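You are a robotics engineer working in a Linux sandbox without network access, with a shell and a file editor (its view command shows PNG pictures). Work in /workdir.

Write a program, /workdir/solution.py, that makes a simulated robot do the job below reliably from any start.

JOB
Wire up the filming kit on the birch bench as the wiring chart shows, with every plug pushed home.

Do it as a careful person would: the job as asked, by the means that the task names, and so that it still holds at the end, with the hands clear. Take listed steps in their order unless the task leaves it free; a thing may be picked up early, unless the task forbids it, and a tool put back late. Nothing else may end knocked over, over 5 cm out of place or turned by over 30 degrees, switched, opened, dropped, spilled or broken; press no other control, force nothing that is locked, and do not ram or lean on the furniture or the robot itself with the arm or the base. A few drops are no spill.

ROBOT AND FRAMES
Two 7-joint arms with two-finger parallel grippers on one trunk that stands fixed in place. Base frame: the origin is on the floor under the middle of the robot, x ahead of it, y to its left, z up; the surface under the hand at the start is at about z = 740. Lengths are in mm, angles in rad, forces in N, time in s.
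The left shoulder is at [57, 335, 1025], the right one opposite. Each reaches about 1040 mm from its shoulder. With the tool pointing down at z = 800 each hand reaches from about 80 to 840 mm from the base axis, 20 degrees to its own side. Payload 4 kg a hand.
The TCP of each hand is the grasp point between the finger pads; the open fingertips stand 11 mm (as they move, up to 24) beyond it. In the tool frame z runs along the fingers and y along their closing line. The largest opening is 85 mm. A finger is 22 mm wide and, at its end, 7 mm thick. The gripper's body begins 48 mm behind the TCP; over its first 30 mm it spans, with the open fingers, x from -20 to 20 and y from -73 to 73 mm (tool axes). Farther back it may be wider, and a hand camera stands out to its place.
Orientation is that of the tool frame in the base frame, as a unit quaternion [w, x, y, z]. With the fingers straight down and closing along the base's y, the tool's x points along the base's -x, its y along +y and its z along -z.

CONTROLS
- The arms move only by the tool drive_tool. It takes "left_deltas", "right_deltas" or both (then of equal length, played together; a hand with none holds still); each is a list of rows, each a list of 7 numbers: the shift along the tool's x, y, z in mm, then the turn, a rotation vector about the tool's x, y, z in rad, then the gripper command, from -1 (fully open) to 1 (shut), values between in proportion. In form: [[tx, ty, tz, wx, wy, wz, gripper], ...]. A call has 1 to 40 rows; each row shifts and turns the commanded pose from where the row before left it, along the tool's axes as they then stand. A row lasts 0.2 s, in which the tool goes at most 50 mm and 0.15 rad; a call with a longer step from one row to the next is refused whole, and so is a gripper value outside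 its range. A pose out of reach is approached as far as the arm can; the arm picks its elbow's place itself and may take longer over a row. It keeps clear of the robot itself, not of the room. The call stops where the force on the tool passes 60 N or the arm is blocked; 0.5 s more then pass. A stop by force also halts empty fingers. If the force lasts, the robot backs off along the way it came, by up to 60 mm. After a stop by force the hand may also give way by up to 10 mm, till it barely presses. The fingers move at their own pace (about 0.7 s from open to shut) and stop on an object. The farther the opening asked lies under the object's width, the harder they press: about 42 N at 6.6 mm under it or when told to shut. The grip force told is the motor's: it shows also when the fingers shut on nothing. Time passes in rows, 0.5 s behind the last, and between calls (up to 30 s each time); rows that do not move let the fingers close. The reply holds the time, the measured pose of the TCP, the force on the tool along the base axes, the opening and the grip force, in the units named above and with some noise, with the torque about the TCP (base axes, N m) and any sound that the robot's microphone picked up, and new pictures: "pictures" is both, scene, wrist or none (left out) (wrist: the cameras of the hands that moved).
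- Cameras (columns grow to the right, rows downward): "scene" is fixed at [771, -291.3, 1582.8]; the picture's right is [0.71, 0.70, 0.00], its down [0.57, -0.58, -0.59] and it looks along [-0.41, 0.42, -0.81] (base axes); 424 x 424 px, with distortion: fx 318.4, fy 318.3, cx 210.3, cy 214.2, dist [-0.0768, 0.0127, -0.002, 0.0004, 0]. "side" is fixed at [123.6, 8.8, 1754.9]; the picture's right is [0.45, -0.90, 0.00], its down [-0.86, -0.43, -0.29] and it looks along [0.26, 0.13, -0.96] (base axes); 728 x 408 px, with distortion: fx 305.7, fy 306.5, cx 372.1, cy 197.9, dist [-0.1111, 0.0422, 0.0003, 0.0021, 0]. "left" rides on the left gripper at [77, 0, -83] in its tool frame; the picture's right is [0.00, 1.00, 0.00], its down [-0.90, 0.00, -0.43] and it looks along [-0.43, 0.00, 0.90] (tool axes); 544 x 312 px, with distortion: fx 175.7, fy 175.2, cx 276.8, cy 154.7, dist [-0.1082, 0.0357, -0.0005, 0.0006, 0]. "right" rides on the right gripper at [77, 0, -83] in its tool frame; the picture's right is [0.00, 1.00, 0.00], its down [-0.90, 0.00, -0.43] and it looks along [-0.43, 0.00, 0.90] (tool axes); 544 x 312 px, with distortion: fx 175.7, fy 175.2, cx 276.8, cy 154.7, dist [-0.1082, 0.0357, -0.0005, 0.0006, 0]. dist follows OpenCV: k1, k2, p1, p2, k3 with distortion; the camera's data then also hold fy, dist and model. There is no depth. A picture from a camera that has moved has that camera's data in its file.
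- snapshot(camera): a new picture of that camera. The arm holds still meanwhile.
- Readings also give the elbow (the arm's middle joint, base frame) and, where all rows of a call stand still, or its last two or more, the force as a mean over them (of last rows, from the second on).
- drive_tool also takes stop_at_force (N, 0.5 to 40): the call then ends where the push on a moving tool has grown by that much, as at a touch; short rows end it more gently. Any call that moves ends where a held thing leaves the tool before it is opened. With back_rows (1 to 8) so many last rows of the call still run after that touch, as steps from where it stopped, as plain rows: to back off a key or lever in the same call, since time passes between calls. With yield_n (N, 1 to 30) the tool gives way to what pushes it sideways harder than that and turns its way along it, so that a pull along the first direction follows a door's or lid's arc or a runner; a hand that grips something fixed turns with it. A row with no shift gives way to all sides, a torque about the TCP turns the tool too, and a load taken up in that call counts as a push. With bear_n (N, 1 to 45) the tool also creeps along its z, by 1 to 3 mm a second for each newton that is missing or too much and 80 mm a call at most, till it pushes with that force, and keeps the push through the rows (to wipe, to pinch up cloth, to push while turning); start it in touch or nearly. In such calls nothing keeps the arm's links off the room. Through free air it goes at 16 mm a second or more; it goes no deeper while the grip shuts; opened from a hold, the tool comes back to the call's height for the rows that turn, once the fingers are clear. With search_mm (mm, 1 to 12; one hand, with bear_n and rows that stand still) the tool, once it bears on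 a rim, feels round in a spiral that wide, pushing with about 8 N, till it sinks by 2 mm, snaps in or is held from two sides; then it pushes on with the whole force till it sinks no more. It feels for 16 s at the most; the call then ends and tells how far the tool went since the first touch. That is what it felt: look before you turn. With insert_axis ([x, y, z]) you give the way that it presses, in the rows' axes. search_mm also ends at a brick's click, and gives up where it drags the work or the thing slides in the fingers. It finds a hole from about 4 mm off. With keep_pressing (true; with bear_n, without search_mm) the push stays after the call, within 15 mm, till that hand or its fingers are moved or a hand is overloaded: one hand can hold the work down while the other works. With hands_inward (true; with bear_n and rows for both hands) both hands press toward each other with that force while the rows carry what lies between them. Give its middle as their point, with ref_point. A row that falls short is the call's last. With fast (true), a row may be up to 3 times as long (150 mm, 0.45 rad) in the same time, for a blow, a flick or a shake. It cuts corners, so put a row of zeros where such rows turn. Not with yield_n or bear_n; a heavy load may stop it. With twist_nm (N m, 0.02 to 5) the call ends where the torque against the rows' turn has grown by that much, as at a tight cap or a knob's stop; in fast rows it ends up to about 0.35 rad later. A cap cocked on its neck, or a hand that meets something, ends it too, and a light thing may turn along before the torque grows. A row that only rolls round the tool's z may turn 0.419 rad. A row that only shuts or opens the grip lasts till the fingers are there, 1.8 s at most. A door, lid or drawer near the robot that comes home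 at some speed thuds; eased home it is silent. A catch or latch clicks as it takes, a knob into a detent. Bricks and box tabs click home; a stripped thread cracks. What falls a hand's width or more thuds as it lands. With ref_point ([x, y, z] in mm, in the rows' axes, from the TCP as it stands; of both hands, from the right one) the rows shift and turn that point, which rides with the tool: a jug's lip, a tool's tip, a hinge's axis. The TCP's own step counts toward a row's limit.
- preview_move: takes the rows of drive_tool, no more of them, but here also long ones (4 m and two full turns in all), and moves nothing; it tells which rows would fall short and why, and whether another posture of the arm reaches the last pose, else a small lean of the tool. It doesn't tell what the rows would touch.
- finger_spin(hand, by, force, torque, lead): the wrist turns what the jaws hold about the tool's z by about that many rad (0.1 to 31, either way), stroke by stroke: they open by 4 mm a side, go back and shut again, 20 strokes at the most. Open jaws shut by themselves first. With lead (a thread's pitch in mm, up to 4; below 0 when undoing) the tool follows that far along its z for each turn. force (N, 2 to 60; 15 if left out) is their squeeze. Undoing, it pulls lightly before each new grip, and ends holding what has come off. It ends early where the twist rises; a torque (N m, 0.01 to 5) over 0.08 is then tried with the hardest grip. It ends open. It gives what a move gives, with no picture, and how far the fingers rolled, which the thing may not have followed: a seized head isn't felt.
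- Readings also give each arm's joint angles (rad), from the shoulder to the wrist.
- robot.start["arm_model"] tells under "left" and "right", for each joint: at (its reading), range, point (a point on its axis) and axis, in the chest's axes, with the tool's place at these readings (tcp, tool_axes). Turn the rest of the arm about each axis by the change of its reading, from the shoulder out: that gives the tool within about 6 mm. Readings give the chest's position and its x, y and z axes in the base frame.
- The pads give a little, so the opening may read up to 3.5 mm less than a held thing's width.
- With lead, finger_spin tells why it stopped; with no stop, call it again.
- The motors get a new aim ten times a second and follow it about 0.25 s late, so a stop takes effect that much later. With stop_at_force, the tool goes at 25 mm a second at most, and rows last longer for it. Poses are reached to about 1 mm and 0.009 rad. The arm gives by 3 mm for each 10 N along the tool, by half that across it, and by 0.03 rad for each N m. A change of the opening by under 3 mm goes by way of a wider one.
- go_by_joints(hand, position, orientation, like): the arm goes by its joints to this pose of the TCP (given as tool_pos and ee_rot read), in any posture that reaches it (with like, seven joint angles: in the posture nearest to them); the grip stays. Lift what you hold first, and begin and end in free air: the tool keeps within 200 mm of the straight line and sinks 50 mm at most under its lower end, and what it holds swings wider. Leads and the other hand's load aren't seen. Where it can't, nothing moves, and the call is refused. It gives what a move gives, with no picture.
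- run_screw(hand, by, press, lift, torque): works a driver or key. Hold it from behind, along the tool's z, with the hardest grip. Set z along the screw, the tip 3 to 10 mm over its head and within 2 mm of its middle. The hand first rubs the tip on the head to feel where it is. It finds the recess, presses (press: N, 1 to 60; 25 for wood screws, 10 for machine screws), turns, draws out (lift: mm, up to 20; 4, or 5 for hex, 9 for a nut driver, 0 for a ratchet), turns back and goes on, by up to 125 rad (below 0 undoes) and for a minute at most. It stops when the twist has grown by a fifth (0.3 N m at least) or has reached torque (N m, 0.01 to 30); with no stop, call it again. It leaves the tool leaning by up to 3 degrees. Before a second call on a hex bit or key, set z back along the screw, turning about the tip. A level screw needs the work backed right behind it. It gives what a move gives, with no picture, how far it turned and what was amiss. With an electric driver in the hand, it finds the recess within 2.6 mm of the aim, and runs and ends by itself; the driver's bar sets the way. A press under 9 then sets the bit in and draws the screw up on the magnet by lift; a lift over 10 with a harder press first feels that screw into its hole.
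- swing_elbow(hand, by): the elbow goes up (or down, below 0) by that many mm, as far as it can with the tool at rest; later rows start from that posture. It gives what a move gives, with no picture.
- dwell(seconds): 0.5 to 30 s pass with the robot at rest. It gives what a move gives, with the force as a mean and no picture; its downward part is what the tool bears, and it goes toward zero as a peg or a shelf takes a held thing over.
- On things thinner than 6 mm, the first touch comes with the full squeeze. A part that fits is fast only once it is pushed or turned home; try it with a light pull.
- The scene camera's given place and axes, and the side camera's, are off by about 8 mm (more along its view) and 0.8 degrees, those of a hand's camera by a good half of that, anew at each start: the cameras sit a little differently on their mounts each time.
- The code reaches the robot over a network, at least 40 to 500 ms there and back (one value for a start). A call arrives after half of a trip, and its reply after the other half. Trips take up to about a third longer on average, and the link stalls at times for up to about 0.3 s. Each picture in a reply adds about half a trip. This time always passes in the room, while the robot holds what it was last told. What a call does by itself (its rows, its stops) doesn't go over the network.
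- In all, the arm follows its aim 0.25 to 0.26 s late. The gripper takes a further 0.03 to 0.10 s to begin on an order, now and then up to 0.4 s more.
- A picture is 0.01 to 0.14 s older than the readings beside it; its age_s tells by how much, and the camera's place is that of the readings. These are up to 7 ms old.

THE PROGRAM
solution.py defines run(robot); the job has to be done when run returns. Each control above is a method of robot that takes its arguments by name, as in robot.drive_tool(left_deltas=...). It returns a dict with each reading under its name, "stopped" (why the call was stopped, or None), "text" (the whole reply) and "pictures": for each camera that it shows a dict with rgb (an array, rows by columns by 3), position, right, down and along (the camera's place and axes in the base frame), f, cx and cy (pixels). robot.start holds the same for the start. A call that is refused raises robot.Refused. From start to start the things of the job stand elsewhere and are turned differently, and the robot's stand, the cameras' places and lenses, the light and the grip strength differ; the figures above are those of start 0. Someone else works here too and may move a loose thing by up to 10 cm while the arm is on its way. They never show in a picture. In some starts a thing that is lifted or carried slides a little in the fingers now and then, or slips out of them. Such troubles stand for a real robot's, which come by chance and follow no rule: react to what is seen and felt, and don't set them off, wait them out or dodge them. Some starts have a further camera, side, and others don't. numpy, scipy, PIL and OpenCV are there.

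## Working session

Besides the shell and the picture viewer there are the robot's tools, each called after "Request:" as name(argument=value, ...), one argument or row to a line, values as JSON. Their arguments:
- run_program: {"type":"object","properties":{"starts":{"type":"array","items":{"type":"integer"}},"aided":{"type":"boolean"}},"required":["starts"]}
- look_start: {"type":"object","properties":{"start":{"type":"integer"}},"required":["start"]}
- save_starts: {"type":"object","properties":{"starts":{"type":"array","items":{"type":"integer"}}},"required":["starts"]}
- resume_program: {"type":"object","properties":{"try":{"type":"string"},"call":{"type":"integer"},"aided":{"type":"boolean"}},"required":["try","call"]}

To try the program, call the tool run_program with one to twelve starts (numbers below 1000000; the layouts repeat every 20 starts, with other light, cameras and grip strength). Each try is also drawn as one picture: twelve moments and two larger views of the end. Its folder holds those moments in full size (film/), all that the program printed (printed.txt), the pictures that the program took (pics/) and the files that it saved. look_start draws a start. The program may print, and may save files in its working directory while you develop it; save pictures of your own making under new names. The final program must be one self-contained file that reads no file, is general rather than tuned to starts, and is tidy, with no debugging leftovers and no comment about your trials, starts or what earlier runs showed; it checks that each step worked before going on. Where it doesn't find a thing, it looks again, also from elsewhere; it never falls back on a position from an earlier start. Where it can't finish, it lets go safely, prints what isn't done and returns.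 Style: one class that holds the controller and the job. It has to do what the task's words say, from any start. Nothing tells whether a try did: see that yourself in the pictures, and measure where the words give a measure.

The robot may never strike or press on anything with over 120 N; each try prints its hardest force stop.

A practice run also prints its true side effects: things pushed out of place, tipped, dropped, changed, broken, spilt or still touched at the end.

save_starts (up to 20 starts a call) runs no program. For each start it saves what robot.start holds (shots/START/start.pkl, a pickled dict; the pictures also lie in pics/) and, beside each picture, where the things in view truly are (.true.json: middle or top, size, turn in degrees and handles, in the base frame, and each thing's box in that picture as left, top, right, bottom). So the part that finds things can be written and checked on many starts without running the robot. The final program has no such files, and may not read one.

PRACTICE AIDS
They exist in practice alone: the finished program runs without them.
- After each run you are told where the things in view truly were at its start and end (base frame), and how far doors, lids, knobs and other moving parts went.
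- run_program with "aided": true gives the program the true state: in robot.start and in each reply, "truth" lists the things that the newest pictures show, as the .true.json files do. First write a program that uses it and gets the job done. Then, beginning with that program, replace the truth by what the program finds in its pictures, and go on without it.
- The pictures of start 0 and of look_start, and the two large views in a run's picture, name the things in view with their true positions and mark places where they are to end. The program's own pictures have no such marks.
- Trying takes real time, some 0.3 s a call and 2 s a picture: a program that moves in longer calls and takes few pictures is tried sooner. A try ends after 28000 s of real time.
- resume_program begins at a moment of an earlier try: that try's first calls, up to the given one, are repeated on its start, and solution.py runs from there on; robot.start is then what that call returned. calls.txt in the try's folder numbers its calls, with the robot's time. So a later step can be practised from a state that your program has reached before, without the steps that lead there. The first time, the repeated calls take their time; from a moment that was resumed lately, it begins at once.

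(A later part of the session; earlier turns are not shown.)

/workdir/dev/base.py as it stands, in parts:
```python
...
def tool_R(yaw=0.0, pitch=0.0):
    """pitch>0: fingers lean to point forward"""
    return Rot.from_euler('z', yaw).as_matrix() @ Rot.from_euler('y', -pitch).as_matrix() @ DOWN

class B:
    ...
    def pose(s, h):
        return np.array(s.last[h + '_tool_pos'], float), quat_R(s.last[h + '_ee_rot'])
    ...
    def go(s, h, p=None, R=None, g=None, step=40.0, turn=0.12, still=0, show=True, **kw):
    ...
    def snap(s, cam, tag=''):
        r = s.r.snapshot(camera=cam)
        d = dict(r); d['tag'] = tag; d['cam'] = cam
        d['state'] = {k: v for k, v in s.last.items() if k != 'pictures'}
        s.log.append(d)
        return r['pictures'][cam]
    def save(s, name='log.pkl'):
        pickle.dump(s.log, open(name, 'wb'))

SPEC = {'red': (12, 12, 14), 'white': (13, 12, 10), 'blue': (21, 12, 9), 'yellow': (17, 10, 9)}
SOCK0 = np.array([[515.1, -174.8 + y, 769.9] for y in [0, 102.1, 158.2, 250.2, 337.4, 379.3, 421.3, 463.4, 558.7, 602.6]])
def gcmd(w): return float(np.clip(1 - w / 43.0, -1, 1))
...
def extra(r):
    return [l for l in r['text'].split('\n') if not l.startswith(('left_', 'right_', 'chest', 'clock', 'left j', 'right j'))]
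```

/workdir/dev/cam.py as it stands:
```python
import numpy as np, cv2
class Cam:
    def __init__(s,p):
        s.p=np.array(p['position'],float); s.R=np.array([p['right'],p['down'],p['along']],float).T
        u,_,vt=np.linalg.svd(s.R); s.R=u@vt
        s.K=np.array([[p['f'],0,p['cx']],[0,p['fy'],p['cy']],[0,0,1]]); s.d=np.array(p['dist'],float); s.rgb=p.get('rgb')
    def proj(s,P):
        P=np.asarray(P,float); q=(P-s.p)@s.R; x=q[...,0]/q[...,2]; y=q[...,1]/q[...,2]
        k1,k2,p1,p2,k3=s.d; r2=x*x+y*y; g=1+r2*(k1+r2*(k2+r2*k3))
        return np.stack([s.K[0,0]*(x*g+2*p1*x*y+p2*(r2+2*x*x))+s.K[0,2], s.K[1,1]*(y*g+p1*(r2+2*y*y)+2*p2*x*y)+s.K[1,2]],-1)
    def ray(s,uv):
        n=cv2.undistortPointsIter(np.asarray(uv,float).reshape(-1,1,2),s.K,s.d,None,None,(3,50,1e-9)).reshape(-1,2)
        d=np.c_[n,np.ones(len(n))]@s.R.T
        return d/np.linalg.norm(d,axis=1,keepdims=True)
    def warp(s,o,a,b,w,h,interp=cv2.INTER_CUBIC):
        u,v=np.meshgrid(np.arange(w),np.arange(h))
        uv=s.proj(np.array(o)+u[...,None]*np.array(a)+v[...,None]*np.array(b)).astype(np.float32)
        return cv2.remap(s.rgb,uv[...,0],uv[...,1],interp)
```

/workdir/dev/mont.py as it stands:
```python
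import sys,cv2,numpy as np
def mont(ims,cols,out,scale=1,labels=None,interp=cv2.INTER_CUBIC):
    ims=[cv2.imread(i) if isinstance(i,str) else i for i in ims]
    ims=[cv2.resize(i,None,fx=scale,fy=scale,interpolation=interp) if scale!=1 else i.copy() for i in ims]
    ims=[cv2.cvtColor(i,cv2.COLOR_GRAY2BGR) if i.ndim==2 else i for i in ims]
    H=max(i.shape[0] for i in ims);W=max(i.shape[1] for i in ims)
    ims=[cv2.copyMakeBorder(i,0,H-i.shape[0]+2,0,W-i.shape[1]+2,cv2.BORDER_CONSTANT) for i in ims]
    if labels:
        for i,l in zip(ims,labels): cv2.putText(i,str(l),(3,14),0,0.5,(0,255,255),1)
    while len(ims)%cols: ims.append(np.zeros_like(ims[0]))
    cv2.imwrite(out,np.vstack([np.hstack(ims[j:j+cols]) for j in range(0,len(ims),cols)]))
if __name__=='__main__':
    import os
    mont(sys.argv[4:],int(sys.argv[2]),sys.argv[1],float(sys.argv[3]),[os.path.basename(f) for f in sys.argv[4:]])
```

```bash
cd /workdir; cat runs/*5_start0/printed.txt | grep -v '^right pos\|^left pos' | cut -c1-330
```

```text
yellow push 1.2 0 [ 0.2  2.3 -1. ] [-0.4, 0.4, -0.8] 16.9 17.3 stopped in row 12 (right hand): the force on the tool changed by as much as was asked; the commanded pose now lies on the row's line, as far along as  ["stopped in row 12 (right hand): the force on the tool changed by as much as was asked; the commanded pose now lies
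   out [-6.7  2.5  0.2] [-0.3, -0.1, 0.1] 16.9 18.8  []
yellow push 0 1.2 [ 8.1 -0.1  0.4] [-8.7, -0.5, -0.2] 16.9 24.5  ['heard: snap']
   out [-2.1  0.3  2.4] [-0.4, 0.4, -0.6] 16.9 26.5  ['heard: pop']
yellow push 2.2 0 [ 0.3  2.1 -1.9] [-0.7, 0.7, -0.8] 16.9 32.0 stopped in row 11 (right hand): the force on the tool changed by as much as was asked; the commanded pose now lies on the row's line, as far along as  ["stopped in row 11 (right hand): the force on the tool changed by as much as was asked; the commanded pose now lies
   out [-7.6  1.3 -1. ] [-0.5, 0.7, 1.1] 16.9 33.5  []
yellow search 0 0 [10.1 -0.2  1.2] [-2.0, 0.2, 0.2] 16.9 39.8 stopped in row 3 (right hand): it sank and bears again, or is held from two sides; the commanded pose is now the measured one ['heard: snap', 'stopped in row 3 (right hand): it sank and bears again, or is held from two sides; the commanded pose is now the measured one
   pull [10.  -0.2  1.2] [2.1, 0.3, -1.4] 16.9 41.3  []
   pull [10.  -0.2  1.2] [3.2, 0.1, -1.5] 16.9 42.6  []
   pull [ 9.8 -0.2  1.2] [6.7, -0.4, -3.8] 16.9 43.9  []
   pull [ 9.2 -0.2  1.3] [7.7, 1.3, -3.8] 16.9 45.1  []
   pull [ 7.5 -0.3  1.4] [8.4, 0.7, -4.1] 16.9 46.4  []
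   pull [0.8 0.5 2.1] [0.7, 0.3, -2.3] 16.9 47.7  ['heard: pop']
   pull [-0.2  0.4  2.4] [-0.1, 0.0, 0.9] 16.9 48.9  []
   pull [-1.6  0.7  2.6] [-1.2, -1.1, -0.6] 16.9 50.2  []
   out [-8.4  0.7  1.7] [-1.0, 0.7, -0.2] 16.9 51.3  []
yellow search 2.5 0 [ 9.9 -0.6  2.2] [0.0, 1.2, -0.4] 16.9 63.2 stopped in row 3 (right hand): it sank and bears again, or is held from two sides; the commanded pose is now the measured one ['heard: snap', 'stopped in row 3 (right hand): it sank and bears again, or is held from two sides; the commanded pose is now the measured o
   out [-7.9 -0.6  2. ] [0.4, 0.2, -0.8] 16.9 65.1  ['heard: pop']
yellow search -1.5 -2.5 [ 9.9 -0.2  1.7] [-0.4, -0.4, 0.3] 16.9 72.1 stopped in row 3 (right hand): it sank and bears again, or is held from two sides; the commanded pose is now the measured one ['heard: snap', 'stopped in row 3 (right hand): it sank and bears again, or is held from two sides; the commanded pose is now the measu
   out [-8.  -0.2  1.4] [0.8, 0.2, -0.2] 16.9 74.0  ['heard: pop']
yellow bear 0 0 [ 9.6 -0.2  1. ] [-18.6, -3.1, 7.8] 16.9 79.9  ['heard: snap']
red push 1.2 0 [14.1 -0.5 -0.1] [-10.1, -1.1, 5.5] 11.7 103.8  ['heard: snap']
   out [-2.5  0.1 -0.6] [-0.1, 0.1, -1.2] 11.7 105.9  ['heard: pop']
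red push 0 1.2 [14.2 -0.3  0. ] [-8.6, -0.8, 0.1] 11.7 110.6  ['heard: snap']
   out [-3.   0.5  0.6] [0.2, 0.7, 0.0] 11.7 112.7  ['heard: pop']
red push 2.2 0 [0.2 2.1 1.4] [-1.7, 0.6, 0.1] 11.7 118.1 stopped in row 10 (left hand): the force on the tool changed by as much as was asked; the commanded pose now lies on the row's line, as far along as t ["stopped in row 10 (left hand): the force on the tool changed by as much as was asked; the commanded pose now lies on the
   out [-6.7  1.9  1.5] [0.4, 0.0, 0.1] 11.7 119.6  []
red search 0 0 [14.6 -0.4  0.8] [-0.7, -0.2, -2.4] 11.7 126.5 stopped in row 3 (left hand): it sank and bears again, or is held from two sides; the commanded pose is now the measured one ['heard: snap', 'stopped in row 3 (left hand): it sank and bears again, or is held from two sides; the commanded pose is now the measured one']
   pull [14.6 -0.5  0.8] [1.3, 1.8, -0.8] 11.7 128.0  []
   pull [14.5 -0.4  0.7] [4.9, 0.6, -2.0] 11.7 129.3  []
   pull [14.4 -0.4  0.6] [7.3, 0.4, -2.2] 11.7 130.6  []
   pull [13.6 -0.4  0.5] [9.1, 0.6, -2.8] 11.7 131.8  []
   pull [12.7 -0.3  0.7] [9.1, 0.6, -3.8] 11.7 133.1  []
   pull [ 7.  -0.3  0.9] [3.3, 1.3, -2.6] 11.7 134.4  []
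   pull [ 3.6 -0.1  0.9] [-1.5, 1.2, 0.5] 11.7 135.7  ['heard: pop']
   pull [ 3.6 -0.1  0.9] [-0.2, 0.4, 0.2] 11.7 136.9  []
   out [-9.5  0.2  0.6] [0.0, 0.1, -0.3] 11.7 138.2  []
red search 2.5 0 [14.8 -1.1  0.9] [-0.7, 0.6, -2.3] 11.7 146.4 stopped in row 3 (left hand): it sank and bears again, or is held from two sides; the commanded pose is now the measured one ['heard: snap', 'stopped in row 3 (left hand): it sank and bears again, or is held from two sides; the commanded pose is now the measured one'
   out [-6.9 -1.2  1. ] [-1.1, -0.7, 0.6] 11.7 148.5  ['heard: pop']
red search -1.5 -2.5 [14.5 -1.1  0.6] [-1.3, 0.1, -0.9] 11.7 155.8 stopped in row 3 (left hand): it sank and bears again, or is held from two sides; the commanded pose is now the measured one ['heard: snap', 'stopped in row 3 (left hand): it sank and bears again, or is held from two sides; the commanded pose is now the measured 
   out [-7.5 -2.1 -0.4] [0.5, -0.7, 0.3] 11.7 157.9  ['heard: pop']
red bear 0 0 [14.2 -0.8  0.2] [-18.2, 0.5, 5.8] 11.7 163.6  ['heard: snap']
```

```bash
cd /workdir; cat > dev/e5.py <<'EOF'
def run(robot):
    b = B(robot)
    T = {}
    def look():
        b.snap('side')
        tr = b.log[-1]['truth']
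        tr = tr['things'] if isinstance(tr, dict) else tr
        for col in SPEC:
            T[col] = [t for t in tr if t['name'] == col + ' plug']
        print({c: [(t['centre'], t['yaw'], t['tilt'], t['size'][:2]) for t in T[c]] for c in T if c in want})
    def move(h, col, near, to, lift=70):
        t = min(T[col], key=lambda t: np.hypot(t['centre'][0] - near[0], t['centre'][1] - near[1]))
        c, yaw = t['centre'], np.radians(t['yaw'] + 90)
        W, H, N = SPEC[col]
        a = np.array([np.cos(yaw), np.sin(yaw), 0])
        body = np.array([c[0], c[1], 740 + H / 2]) - a * (N - 10) / 2
        R = tool_R(yaw, 0); p = body - a * 3; p[2] = 765.5
        b.go(h, p + [0, 0, 60], R, g=gcmd(W + 14), show=False, step=50, turn=0.15)
        b.go(h, p, R, step=20, show=False)
        b.go(h, g=1, show=False)
        p1, R1 = b.pose(h); off = R1.T @ (body + a * (15 + N) - p1); off[1] = 0
        b.go(h, p + [0, 0, lift], R, step=30, show=False)
        if isinstance(to, int):
            R = tool_R(0, 0); p = SOCK0[to] - R @ off
            b.go(h, p + [-25, 0, lift - 25], R, show=False)
            b.go(h, p + [-5, 0, 0], R, show=False, step=20)
            print(col, 'pre', b.pose(h)[0] - p, b.last[h + '_ft_force'], b.last[h + '_wrist_torque'], b.last[h + '_opening'])
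            b.last = robot.drive_tool(**{h + '_deltas': [[0] * 6 + [1]] * 3}, bear_n=18, search_mm=4, insert_axis=[-1, 0, 0])
            print(col, 'in', b.pose(h)[0] - p, extra(b.last)[0], b.last['clock'])
        else:
            R = tool_R(np.radians(to[2]), 0); p = np.array([to[0], to[1], 766.0])
            b.go(h, p + [0, 0, lift], R, show=False)
            b.go(h, p, R, show=False, step=20)
        b.go(h, g=gcmd(W + 12), show=False)
        b.go(h, b.pose(h)[0] + [0, 0, 70], show=False)
        look()
    try:
        want = []
        look()
        want = ['yellow']
        move('right', 'yellow', (412, -75), (430, -345, 0), 110)
        move('right', 'yellow', (431, -185), (430, -245, 0))
        want = ['red']
        move('left', 'red', (449, 428), (440, 530, 0))
        move('left', 'red', (501, 329), (440, 450, 0))
        want = ['blue', 'white']
        move('left', 'blue', (420, 95), 7, 110)
        move('left', 'blue', (392, -13), 8, 110)
        b.go('left', [430, 400, 900], show=False)
        move('right', 'white', (420, 47), 0, 110)
        move('right', 'white', (406, 157), 1, 110)
        want = ['yellow']
        move('right', 'yellow', (430, -245), 2, 110)
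        move('right', 'yellow', (430, -345), 4, 110)
        b.go('right', [430, -200, 900], show=False)
        want = ['red']
        move('left', 'red', (440, 450), 3, 110)
        move('left', 'red', (440, 530), 5, 110)
        b.go('left', [430, 400, 900], show=False)
        want = SPEC
        look()
    finally:
        b.save()
EOF
cat dev/base.py dev/e5.py > solution.py
```

```text
(no output)
```

Request:
run_program(
  starts=[0],
  aided=true,
)

```text
start 0: the program ran to its end; ended at 195 s after 121 calls; force stops 0; side effects: none; picture: runs/006_start0/film.png
truly, at the start (base frame, mm): red lead middle [372.0, 325.0, 743.0]; red plug middle [449.0, 428.0, 746.0], turned -62.0 degrees; red plug middle [501.0, 329.0, 746.0], turned -62.0 degrees; white lead middle [300.0, 89.0, 743.0]; white plug middle [406.0, 157.0, 746.0], turned -82.0 degrees; white plug middle [420.0, 47.0, 746.0], turned -87.0 degrees; blue lead middle [296.0, 69.0, 744.0]; blue plug middle [420.0, 95.0, 746.0], turned -104.0 degrees; blue plug middle [392.0, -13.0, 746.0], turned -104.0 degrees; yellow lead middle [310.0, -149.0, 742.0]; yellow plug middle [412.0, -75.0, 745.0], turned -80.0 degrees; yellow plug middle [431.0, -185.0, 745.0], turned -80.0 degrees; wiring chart middle [787.0, 158.0, 978.0], turned -89.0 degrees
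truly, at the end (base frame, mm): red lead middle [384.0, 138.0, 755.0]; red plug middle [496.0, 204.0, 769.0], turned -89.0 degrees; red plug middle [502.0, 75.0, 770.0], turned -90.0 degrees; white lead middle [387.0, -121.0, 756.0]; white plug middle [500.0, -73.0, 771.0], turned -90.0 degrees; white plug middle [500.0, -175.0, 770.0], turned -90.0 degrees; blue lead middle [398.0, 334.0, 755.0]; blue plug middle [499.0, 288.0, 770.0], turned -91.0 degrees; blue plug middle [499.0, 382.0, 768.0], turned -87.0 degrees; yellow lead middle [391.0, 73.0, 756.0]; yellow plug middle [498.0, 162.0, 771.0], turned -88.0 degrees; yellow plug middle [499.0, -17.0, 771.0], turned -91.0 degrees; wiring chart middle [787.0, 158.0, 978.0], turned -89.0 degrees
 -2.55930323] [-0.2, 0.4, 0.1] [0.03, 0.02, 0.0] 12.9
white in [ 9.93749219 -0.4         0.24069677] the right tool went since the first touch: [8.8, 0.3, 2.3] 99.2
{'white': [([393.0, 76.0, 746.0], -29.0, 90, [13.0, 12.0]), ([500.0, -175.0, 770.0], -90.0, 89, [13.0, 12.0])], 'blue': [([499.0, 288.0, 771.0], -90.0, 88, [21.0, 12.0]), ([499.0, 383.0, 771.0], -88.0, 87, [21.0, 12.0])]}
white pre [-3.79961683 -1.1         1.72481245] [0.1, 0.6, 0.3] [0.0, 0.0, 0.02] 13.2
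white in [10.50038317 -0.3         1.22481245] the right tool went since the first touch: [7.0, 0.5, 0.6] 116.4
{'white': [([500.0, -73.0, 771.0], -90.0, 88, [13.0, 12.0]), ([500.0, -175.0, 770.0], -90.0, 89, [13.0, 12.0])], 'blue': [([499.0, 288.0, 771.0], -90.0, 88, [21.0, 12.0]), ([499.0, 383.0, 771.0], -88.0, 87, [21.0, 12.0])]}
yellow pre [-5.10118513 -2.3         0.29306952] [0.3, 0.8, -1.1] [-0.01, 0.01, 0.0] 17.0
yellow in [10.29881487 -0.5         1.19306952] the right tool went since the first touch: [7.5, 0.4, 1.0] 133.6
{'yellow': [([374.0, -179.0, 748.0], 175.0, 81, [17.0, 10.0]), ([499.0, -17.0, 771.0], -90.0, 87, [17.0, 10.0])]}
yellow pre [-5.89077317 -1.9        -0.50347311] [0.2, -0.8, 0.8] [0.01, -0.02, -0.03] 16.8
yellow in [ 9.10922683 -0.5         2.09652689] the right tool went since the first touch: [8.1, 0.6, 2.1] 152.3
{'yellow': [([498.0, 162.0, 771.0], -89.0, 87, [17.0, 10.0]), ([499.0, -17.0, 771.0], -90.0, 88, [17.0, 10.0])]}
red pre [-4.70316748 -1.2         0.11010462] [0.3, 0.5, -0.2] [-0.05, 0.05, 0.01] 12.2
red in [15.19683252 -1.1         1.01010462] the left tool went since the first touch: [12.7, 0.3, 1.3] 172.2
{'red': [([406.0, 368.0, 747.0], -29.0, 84, [12.0, 12.0]), ([502.0, 75.0, 770.0], -90.0, 89, [12.0, 12.0])]}
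red pre [-6.43382781  0.5        -0.2975023 ] [-0.7, -0.5, 0.6] [-0.02, -0.02, -0.01] 11.9
red in [9.36617219 0.2        2.2024977 ] the left tool went since the first touch: [7.7, -0.7, 2.1] 190.5
{'red': [([496.0, 204.0, 769.0], -89.0, 91, [12.0, 12.0]), ([502.0, 75.0, 770.0], -90.0, 90, [12.0, 12.0])]}
{'red': [([496.0, 204.0, 769.0], -89.0, 91, [12.0, 12.0]), ([502.0, 75.0, 770.0], -90.0, 90, [12.0, 12.0])], 'white': [([500.0, -73.0, 771.0], -90.0, 88, [13.0, 12.0]), ([500.0, -175.0, 770.0], -90.0, 89, [13.0, 12.0])], 'blue': [([499.0, 288.0, 770.0], -91.0, 90, [21.0, 12.0]), ([499.0, 382.0, 768.0], -87.0, 94, [21.0, 12.0])], 'yellow': [([498.0, 162.0, 771.0], -88.0, 87, [17.0, 10.0]), ([499.0, -17.0, 771.0], -91.0, 88, [17.0, 10.0])]}
```

```bash
cd /workdir; cat runs/*6_start0/printed.txt | cut -c1-300; python3 -c "
import pickle,sys,numpy as np,cv2
sys.path.insert(0,'dev')
from cam import *
from mont import mont
L=pickle.load(open('runs/006_start0/log.pkl','rb'))
ims=[Cam(l['pictures']['side']).warp([600,640,745],[0,-1.9,0],[-1.9,0,0],600,240)[...,::-1] for l in L]
mont(ims,3,'v/a.png',1,list(range(len(ims))))
"
```

```text
{}
{'yellow': [([432.0, -343.0, 745.0], -116.0, 90, [17.0, 10.0]), ([411.0, -217.0, 745.0], -36.0, 90, [17.0, 10.0])]}
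{'yellow': [([406.0, -316.0, 745.0], -132.0, 89, [17.0, 10.0]), ([433.0, -245.0, 745.0], -87.0, 90, [17.0, 10.0])]}
{'red': [([448.0, 531.0, 746.0], -77.0, 90, [12.0, 12.0]), ([497.0, 335.0, 746.0], -107.0, 90, [12.0, 12.0])]}
{'red': [([448.0, 531.0, 746.0], -84.0, 90, [12.0, 12.0]), ([446.0, 450.0, 746.0], -83.0, 90, [12.0, 12.0])]}
blue pre [-5.39123922 -1.4        -1.01034985] [0.3, -0.2, 0.3] [-0.02, -0.03, 0.01] 21.2
blue in [ 9.50876078 -0.7         0.88965015] the left tool went since the first touch: [6.9, 0.5, 0.8] 61.0
{'white': [([406.0, 157.0, 746.0], -82.0, 90, [13.0, 12.0]), ([420.0, 47.0, 746.0], -87.0, 90, [13.0, 12.0])], 'blue': [([499.0, 288.0, 771.0], -90.0, 88, [21.0, 12.0]), ([392.0, 6.0, 747.0], -156.0, 87, [21.0, 12.0])]}
blue pre [-7.21110584 -2.3        -0.20392854] [0.3, -0.1, -0.5] [-0.01, 0.02, 0.0] 21.3
blue in [ 9.48889416 -0.7         1.29607146] the left tool went since the first touch: [6.9, 0.4, 0.8] 79.8
{'white': [([406.0, 157.0, 746.0], -82.0, 90, [13.0, 12.0]), ([420.0, 47.0, 746.0], -87.0, 90, [13.0, 12.0])], 'blue': [([499.0, 288.0, 771.0], -90.0, 88, [21.0, 12.0]), ([499.0, 383.0, 771.0], -88.0, 87, [21.0, 12.0])]}
white pre [-2.96250781 -0.9        -2.55930323] [-0.2, 0.4, 0.1] [0.03, 0.02, 0.0] 12.9
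white in [ 9.93749219 -0.4         0.24069677] the right tool went since the first touch: [8.8, 0.3, 2.3] 99.2
{'white': [([393.0, 76.0, 746.0], -29.0, 90, [13.0, 12.0]), ([500.0, -175.0, 770.0], -90.0, 89, [13.0, 12.0])], 'blue': [([499.0, 288.0, 771.0], -90.0, 88, [21.0, 12.0]), ([499.0, 383.0, 771.0], -88.0, 87, [21.0, 12.0])]}
white pre [-3.79961683 -1.1         1.72481245] [0.1, 0.6, 0.3] [0.0, 0.0, 0.02] 13.2
white in [10.50038317 -0.3         1.22481245] the right tool went since the first touch: [7.0, 0.5, 0.6] 116.4
{'white': [([500.0, -73.0, 771.0], -90.0, 88, [13.0, 12.0]), ([500.0, -175.0, 770.0], -90.0, 89, [13.0, 12.0])], 'blue': [([499.0, 288.0, 771.0], -90.0, 88, [21.0, 12.0]), ([499.0, 383.0, 771.0], -88.0, 87, [21.0, 12.0])]}
yellow pre [-5.10118513 -2.3         0.29306952] [0.3, 0.8, -1.1] [-0.01, 0.01, 0.0] 17.0
yellow in [10.29881487 -0.5         1.19306952] the right tool went since the first touch: [7.5, 0.4, 1.0] 133.6
{'yellow': [([374.0, -179.0, 748.0], 175.0, 81, [17.0, 10.0]), ([499.0, -17.0, 771.0], -90.0, 87, [17.0, 10.0])]}
yellow pre [-5.89077317 -1.9        -0.50347311] [0.2, -0.8, 0.8] [0.01, -0.02, -0.03] 16.8
yellow in [ 9.10922683 -0.5         2.09652689] the right tool went since the first touch: [8.1, 0.6, 2.1] 152.3
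{'yellow': [([498.0, 162.0, 771.0], -89.0, 87, [17.0, 10.0]), ([499.0, -17.0, 771.0], -90.0, 88, [17.0, 10.0])]}
red pre [-4.70316748 -1.2         0.11010462] [0.3, 0.5, -0.2] [-0.05, 0.05, 0.01] 12.2
red in [15.19683252 -1.1         1.01010462] the left tool went since the first touch: [12.7, 0.3, 1.3] 172.2
{'red': [([406.0, 368.0, 747.0], -29.0, 84, [12.0, 12.0]), ([502.0, 75.0, 770.0], -90.0, 89, [12.0, 12.0])]}
red pre [-6.43382781  0.5        -0.2975023 ] [-0.7, -0.5, 0.6] [-0.02, -0.02, -0.01] 11.9
red in [9.36617219 0.2        2.2024977 ] the left tool went since the first touch: [7.7, -0.7, 2.1] 190.5
{'red': [([496.0, 204.0, 769.0], -89.0, 91, [12.0, 12.0]), ([502.0, 75.0, 770.0], -90.0, 90, [12.0, 12.0])]}
{'red': [([496.0, 204.0, 769.0], -89.0, 91, [12.0, 12.0]), ([502.0, 75.0, 770.0], -90.0, 90, [12.0, 12.0])], 'white': [([500.0, -73.0, 771.0], -90.0, 88, [13.0, 12.0]), ([500.0, -175.0, 770.0], -90.0, 89, [13.0, 12.0])], 'blue': [([499.0, 288.0, 770.0], -91.0, 90, [21.0, 12.0]), ([499.0, 382.0, 768.
```

View /workdir/v/a.png

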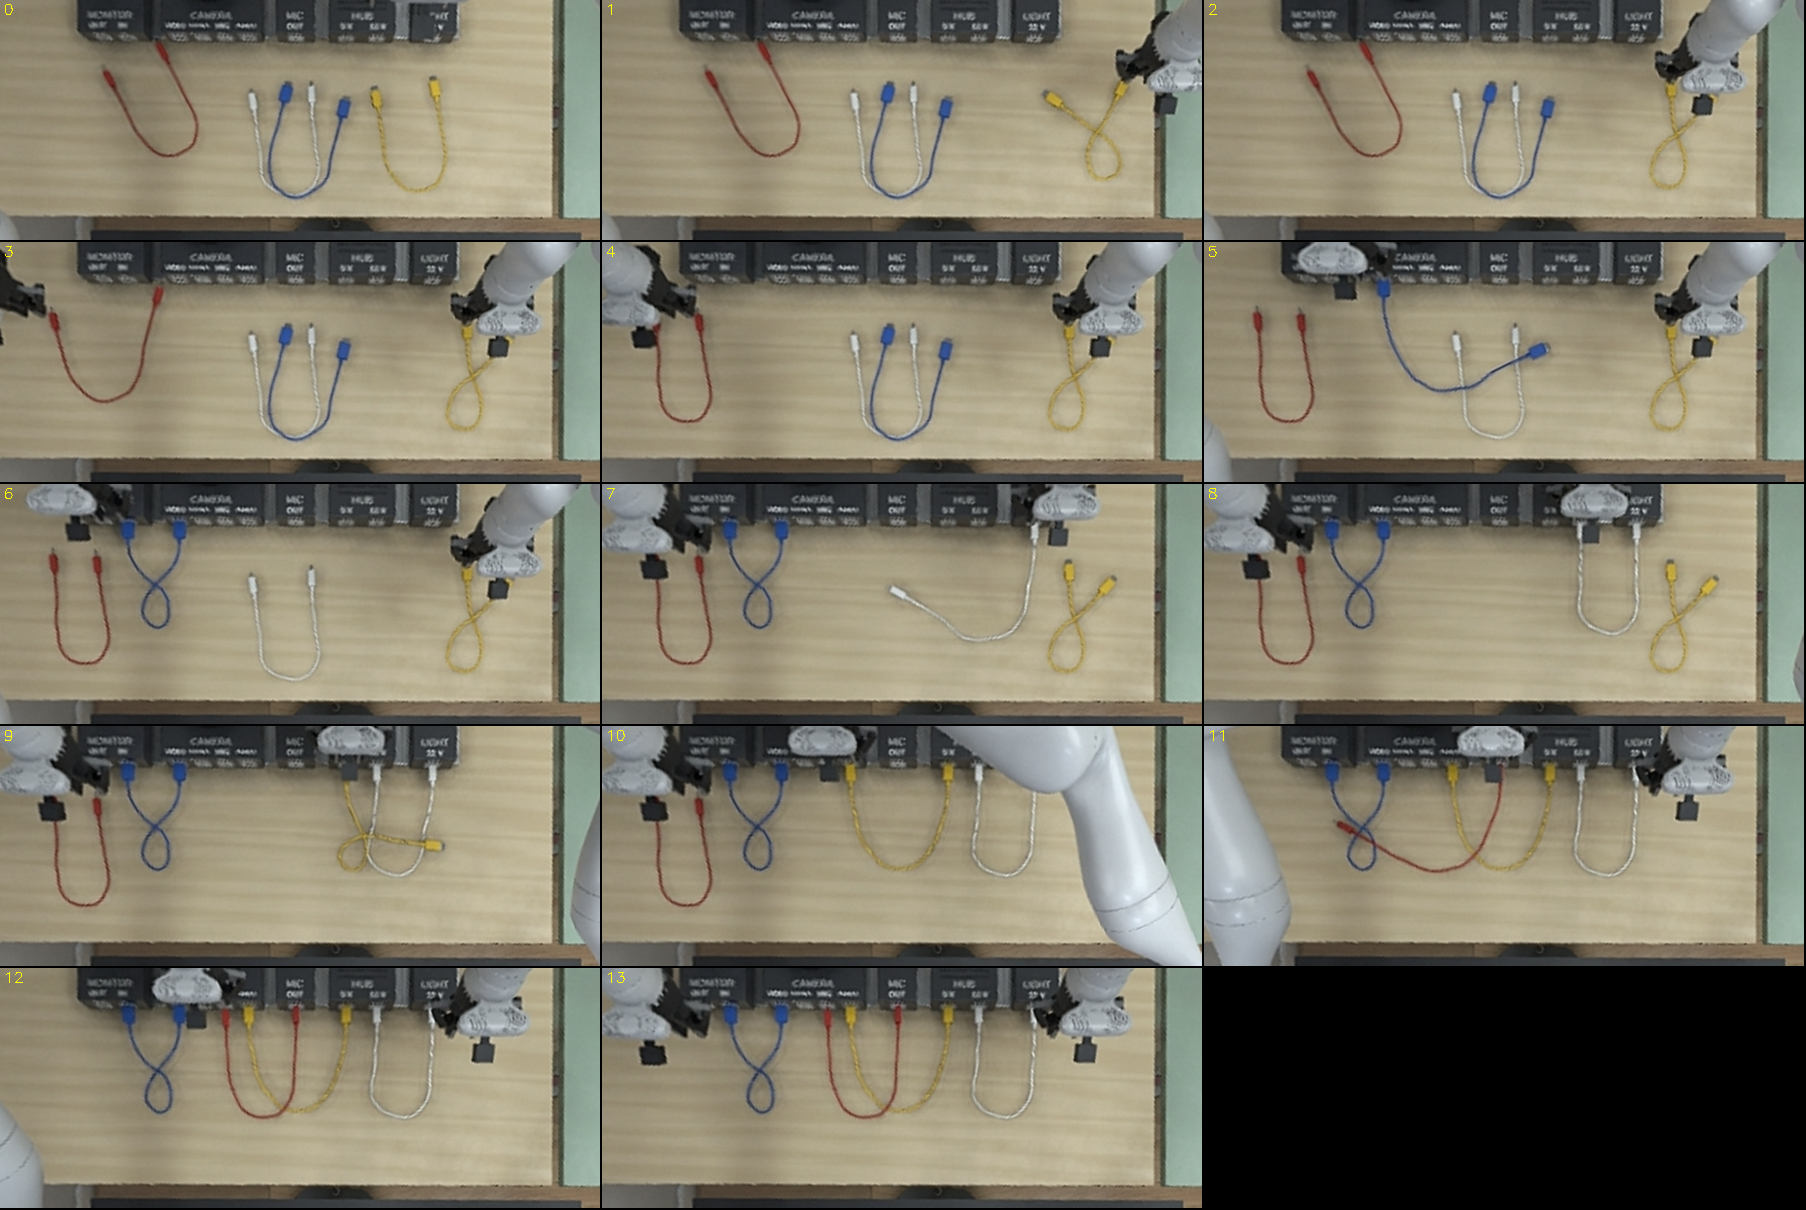

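```bash
cd /workdir; python3 -c "
import pickle,sys,numpy as np,cv2
sys.path.insert(0,'dev')
from cam import *
from mont import mont
ims=[];lab=[]
for i,c in [(0,'side'),(6,'side'),(13,'side'),(16,'side'),(10,'left'),(18,'left')]:
    s=pickle.load(open(f'shots/{i}/start.pkl','rb'))
    im=Cam(s['pictures'][c]).warp([1000,1000,740],[0,-3,0],[-3,0,0],580,380)[...,::-1].copy()
    for y in range(-700,1001,100): cv2.putText(im,str(y//100),((1000-y)//3-3,375),0,0.4,(0,255,255),1); cv2.line(im,((1000-y)//3,355),((1000-y)//3,362),(0,255,255))
    for x in range(0,1000,100): cv2.putText(im,'-'+str(x//100),(0,(1000-x)//3+4),0,0.4,(0,255,255),1)
    ims.append(im);lab.append(i)
mont(ims,3,'v/a.png',1,lab)
for i in range(20):
    s=pickle.load(open(f'shots/{i}/start.pkl','rb')); print(i,s['left_elbow'],s['right_elbow'],s['left_joint angles'])
"
```

```text
0 [229.6, 446.0, 1388.2] [210.6, -288.9, 1416.0] [-0.564, 0.529, -1.047, 1.389, 0.454, 1.477, 2.677]
1 [278.2, 335.7, 1384.6] [235.0, -418.1, 1397.8] [0.009, 0.56, -0.651, 1.297, 0.333, 1.393, 2.498]
2 [174.4, 342.8, 1430.7] [197.6, -489.2, 1388.6] [-0.045, 0.279, -0.63, 1.435, 0.164, 1.48, 2.559]
3 [223.9, 374.8, 1413.4] [186.5, -330.9, 1426.1] [-0.234, 0.415, -0.675, 1.487, 0.264, 1.33, 2.679]
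4 [292.5, 277.9, 1370.8] [192.8, -543.9, 1356.8] [0.244, 0.614, -0.464, 1.117, 0.264, 1.466, 2.48]
5 [295.7, 296.3, 1367.8] [209.8, -236.2, 1406.5] [0.178, 0.613, -0.532, 1.19, 0.3, 1.414, 2.466]
6 [291.6, 338.7, 1374.7] [249.0, -455.1, 1381.2] [-0.007, 0.593, -0.737, 1.265, 0.389, 1.424, 2.445]
7 [265.3, 531.7, 1331.2] [185.7, -324.6, 1426.1] [2.327, -0.77, 1.365, 1.536, 0.764, 1.738, 2.26]
8 [226.9, 295.7, 1408.5] [172.1, -471.9, 1405.4] [0.239, 0.424, -0.482, 1.422, 0.197, 1.342, 2.414]
9 [277.6, 314.9, 1384.8] [245.1, -424.8, 1387.4] [0.093, 0.553, -0.524, 1.3, 0.272, 1.358, 2.532]
10 [206.6, 289.6, 1418.3] [217.8, -265.6, 1411.1] [0.304, 0.375, -0.379, 1.237, 0.136, 1.555, 2.478]
11 [273.7, 378.5, 1383.4] [244.7, -425.4, 1389.6] [-0.188, 0.553, -0.848, 1.391, 0.414, 1.381, 2.478]
12 [143.6, 331.2, 1436.7] [207.4, -337.3, 1418.9] [0.033, 0.204, -0.426, 1.508, 0.086, 1.447, 2.679]
13 [135.4, 258.1, 1432.2] [205.7, -337.8, 1417.8] [0.841, 0.234, 1.033, 1.525, -0.201, 1.496, -2.948]
14 [269.7, 329.3, 1386.8] [253.8, -452.3, 1379.1] [0.026, 0.536, -0.571, 1.347, 0.286, 1.342, 2.543]
15 [196.1, 390.8, 1420.7] [199.7, -344.6, 1423.4] [-0.367, 0.367, -0.714, 1.585, 0.246, 1.283, 2.756]
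16 [163.1, 250.1, 1420.9] [210.3, -256.8, 1408.4] [0.707, 0.321, -0.086, 1.454, 0.028, 1.37, 2.349]
17 [297.4, 300.6, 1372.6] [188.9, -520.9, 1375.4] [0.162, 0.609, -0.546, 1.203, 0.307, 1.408, 2.464]
18 [191.6, 276.6, 1420.2] [239.9, -210.3, 1385.8] [0.426, 0.347, -0.452, 1.538, 0.155, 1.292, 2.244]
19 [251.1, 374.6, 1394.1] [183.2, -342.3, 1427.9] [-0.192, 0.501, -0.742, 1.471, 0.342, 1.304, 2.562]
```

View /workdir/v/a.png

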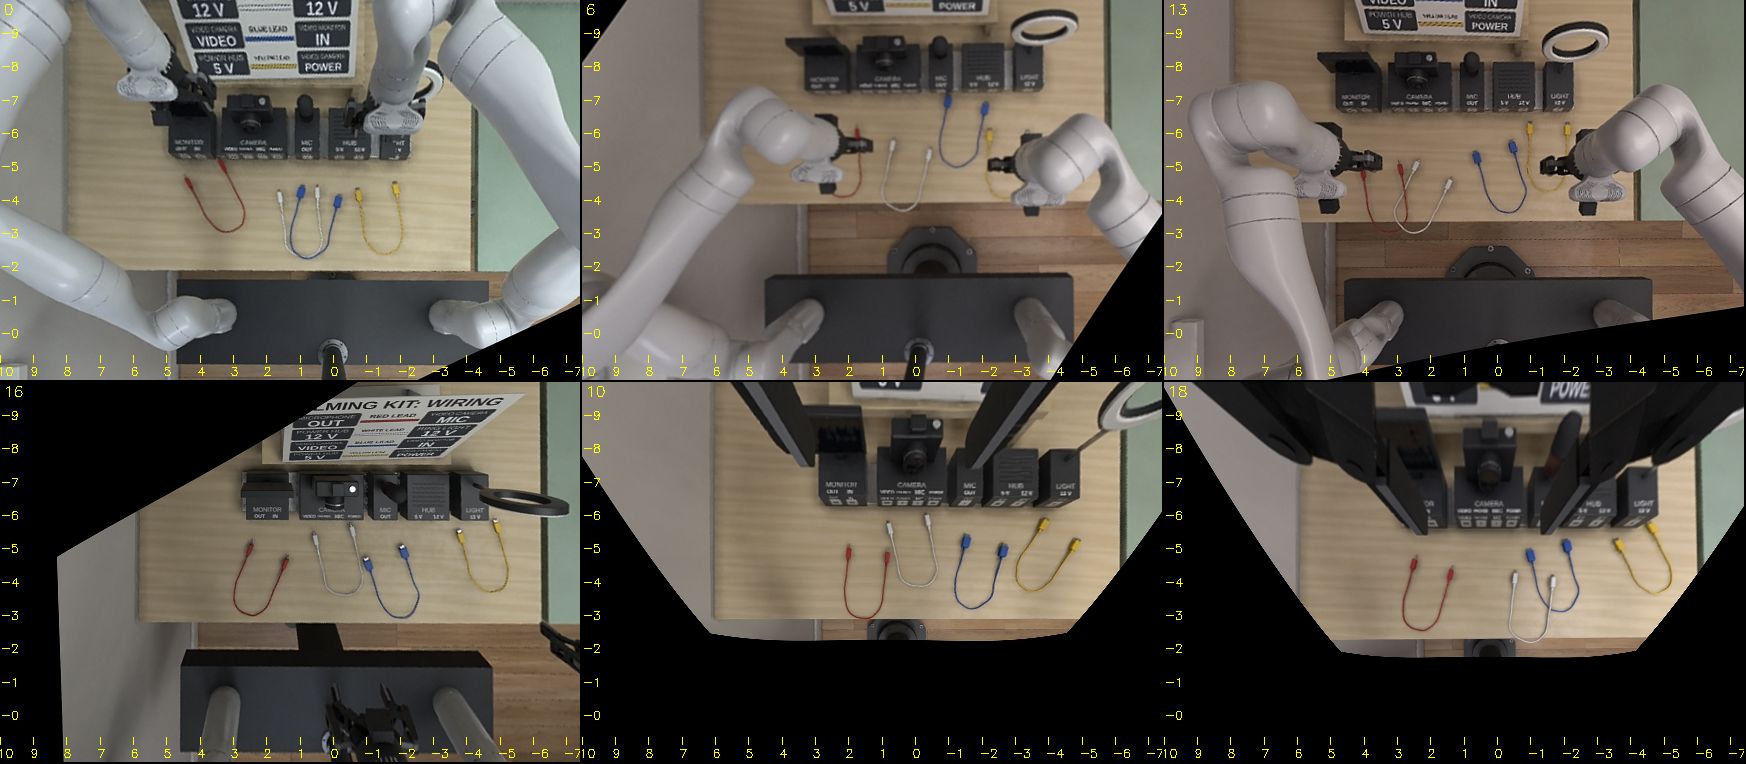

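```bash
cd /workdir; python3 -c "
import pickle,sys,numpy as np,cv2
sys.path.insert(0,'dev')
from cam import *
from mont import mont
from scipy.spatial.transform import Rotation as Rot
for run in ['006','003']:
  L=pickle.load(open(f'runs/{run}_start0/log.pkl','rb'))
  for l in L[:16]:
    s=l['state']
    print(' | '.join(f\"{[int(x) for x in s[h+'_tool_pos']]} {[int(x) for x in s[h+'_elbow']]} {[round(x,1) for x in s[h+'_joint angles']]}\" for h in (['left','right'] if run=='006' else [l['cam']])))
E={'left':np.array([ 0.99, -4.31, -2.7 , -0.15,  0.36,  0.3 ]), 'right': np.array([-0.6 ,  0.23, -5.27,  0.64,  0.2 , -0.07])}
L=pickle.load(open('runs/002_start0/log.pkl','rb'))
l=L[-1]; c=Cam(l['pictures']['left']); e=E['left']; c.p=c.p+c.R@e[:3]; c.R=c.R@Rot.from_rotvec(e[3:6]/100).as_matrix()
p=np.array(l['state']['right_tool_pos']); print(p)
def grid(im,ox,oz,s):
    for k in range(-200,201,20):
        cv2.line(im,(int((k-ox)/s),0),(int((k-ox)/s),8),(0,255,255)); 
        if k%40==0: cv2.putText(im,str(k),(int((k-ox)/s)-10,22),0,0.4,(0,255,255))
    for k in range(-40,400,20):
        cv2.putText(im,'-%d'%k,(0,int((oz-k)/s)+4),0,0.4,(0,255,255))
    return im
a=grid(np.clip(c.warp(p+[-140,0,260],[.5,0,0],[0,0,-.5],560,600)[...,::-1]*1.5,0,255).astype(np.uint8).copy(),-140,260,.5)
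b=grid(np.clip(c.warp(np.array([515-40,76,740+280]),[.5,0,0],[0,0,-.5],400,600)[...,::-1]*1.5,0,255).astype(np.uint8).copy(),-40,280,.5)
d=grid(np.clip(c.warp(np.array([515-40,-175,740+280]),[.5,0,0],[0,0,-.5],400,600)[...,::-1]*1.5,0,255).astype(np.uint8).copy(),-40,280,.5)
s=pickle.load(open('shots/0/start.pkl','rb'))
mont([a,b,d],3,'v/a.png')
"
```

```text
[508, 302, 1055] [229, 446, 1388] [-0.6, 0.5, -1.0, 1.4, 0.5, 1.5, 2.7] | [451, -88, 1066] [210, -288, 1416] [0.3, 0.4, -0.4, 1.3, 0.1, 1.4, 2.5]
[508, 302, 1055] [229, 446, 1393] [-0.6, 0.5, -1.0, 1.4, 0.5, 1.5, 2.7] | [430, -344, 835] [247, -418, 1390] [-0.4, 0.5, -0.5, 2.0, 0.4, 0.7, 2.8]
[508, 302, 1055] [230, 448, 1391] [-0.6, 0.5, -1.0, 1.4, 0.5, 1.5, 2.7] | [428, -245, 836] [290, -428, 1364] [-0.4, 0.6, -0.8, 2.0, 0.7, 0.8, 2.2]
[440, 529, 836] [190, 593, 1327] [-1.1, 0.8, -0.9, 1.8, 0.8, 0.9, 2.9] | [427, -244, 835] [292, -426, 1362] [-0.4, 0.7, -0.8, 2.0, 0.7, 0.8, 2.2]
[439, 451, 834] [220, 554, 1341] [-0.9, 0.7, -0.9, 2.0, 0.8, 0.9, 2.7] | [427, -244, 835] [292, -426, 1362] [-0.4, 0.7, -0.9, 2.0, 0.7, 0.8, 2.2]
[497, 289, 860] [312, 468, 1332] [-0.5, 0.8, -0.9, 1.7, 0.7, 1.0, 2.5] | [427, -244, 835] [292, -426, 1362] [-0.4, 0.7, -0.9, 2.0, 0.7, 0.8, 2.2]
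[497, 382, 860] [277, 520, 1329] [-0.7, 0.8, -0.9, 1.7, 0.7, 1.1, 2.6] | [427, -244, 835] [292, -426, 1362] [-0.4, 0.7, -0.9, 2.0, 0.7, 0.8, 2.2]
[430, 399, 898] [204, 520, 1371] [-0.9, 0.6, -1.0, 1.9, 0.6, 1.1, 2.7] | [495, -173, 858] [341, -387, 1332] [-0.2, 0.8, -0.8, 1.7, 0.6, 1.0, 2.3]
[430, 399, 898] [204, 520, 1371] [-0.9, 0.6, -1.0, 1.9, 0.6, 1.1, 2.7] | [498, -72, 860] [365, -309, 1314] [0.1, 0.8, -0.8, 1.5, 0.6, 1.1, 2.1]
[430, 399, 899] [206, 519, 1371] [-0.9, 0.6, -1.0, 1.9, 0.6, 1.1, 2.7] | [501, -16, 861] [381, -271, 1288] [0.2, 0.9, -0.8, 1.3, 0.6, 1.2, 2.1]
[430, 399, 899] [206, 519, 1371] [-0.9, 0.6, -1.0, 1.9, 0.6, 1.1, 2.7] | [499, 162, 860] [371, -113, 1206] [0.6, 1.1, -0.7, 0.7, 0.6, 1.5, 2.1]
[499, 73, 861] [377, 321, 1304] [0.1, 0.9, -0.9, 1.5, 0.6, 1.2, 2.1] | [431, -201, 902] [281, -404, 1376] [-0.3, 0.6, -0.9, 1.8, 0.5, 1.0, 2.3]
[493, 205, 864] [335, 419, 1328] [-0.3, 0.8, -0.9, 1.7, 0.7, 1.0, 2.3] | [431, -201, 902] [281, -404, 1376] [-0.3, 0.6, -0.9, 1.8, 0.5, 1.0, 2.3]
[429, 400, 898] [201, 520, 1370] [-0.9, 0.6, -1.1, 1.9, 0.6, 1.0, 2.7] | [431, -201, 902] [281, -404, 1376] [-0.3, 0.6, -0.9, 1.8, 0.5, 1.0, 2.3]
[404, -59, 847] [269, -239, 1377] [0.4, 0.6, -0.3, 1.8, 0.3, 0.8, 2.2]
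[442, -52, 804] [230, -182, 1376] [0.7, 0.6, 0.1, 2.2, 0.8, 0.0, 2.2]
[440, -47, 802] [176, -81, 1341] [1.2, 0.7, 0.4, 1.9, 0.3, 0.5, 1.6]
[446, 60, 786] [299, -122, 1303] [0.7, 0.9, -0.1, 1.4, 0.1, 0.9, 2.3]
[439, 99, 800] [129, -28, 1308] [1.4, 0.8, 0.4, 1.7, 0.5, 0.4, 1.6]
[421, 169, 803] [285, -88, 1281] [0.8, 0.9, -0.2, 1.3, 0.3, 0.9, 2.6]
[419, 0, 804] [237, -128, 1347] [0.9, 0.7, 0.1, 1.7, 0.1, 0.7, 1.7]
[454, -99, 789] [259, -186, 1365] [0.6, 0.6, 0.0, 2.0, 0.4, 0.3, 2.2]
[405, 260, 845] [279, 461, 1358] [-0.5, 0.7, -1.0, 2.1, 0.8, 0.9, 2.1]
[440, 248, 803] [263, 258, 1386] [0.4, 0.5, -0.1, 2.3, 1.4, 0.4, 0.9]
[441, 300, 804] [254, 438, 1381] [-0.5, 0.6, -0.5, 2.4, 2.7, 0.1, 1.0]
[447, 260, 787] [284, 209, 1357] [0.5, 0.6, 0.5, 2.0, 2.6, -0.6, 0.3]
[437, 151, 798] [230, 172, 1371] [0.8, 0.6, 0.1, 2.4, 2.3, 0.4, 0.1]
[420, 267, 804] [234, 136, 1358] [0.9, 0.7, 0.9, 2.2, 2.3, -0.6, 0.0]
[420, 200, 805] [233, 192, 1381] [0.7, 0.5, 0.5, 2.2, 2.5, -0.5, 0.9]
[455, 330, 789] [276, 290, 1386] [0.2, 0.5, 0.3, 2.3, 2.1, -0.2, 1.1]
[409.1 -76.1 799.1]
```

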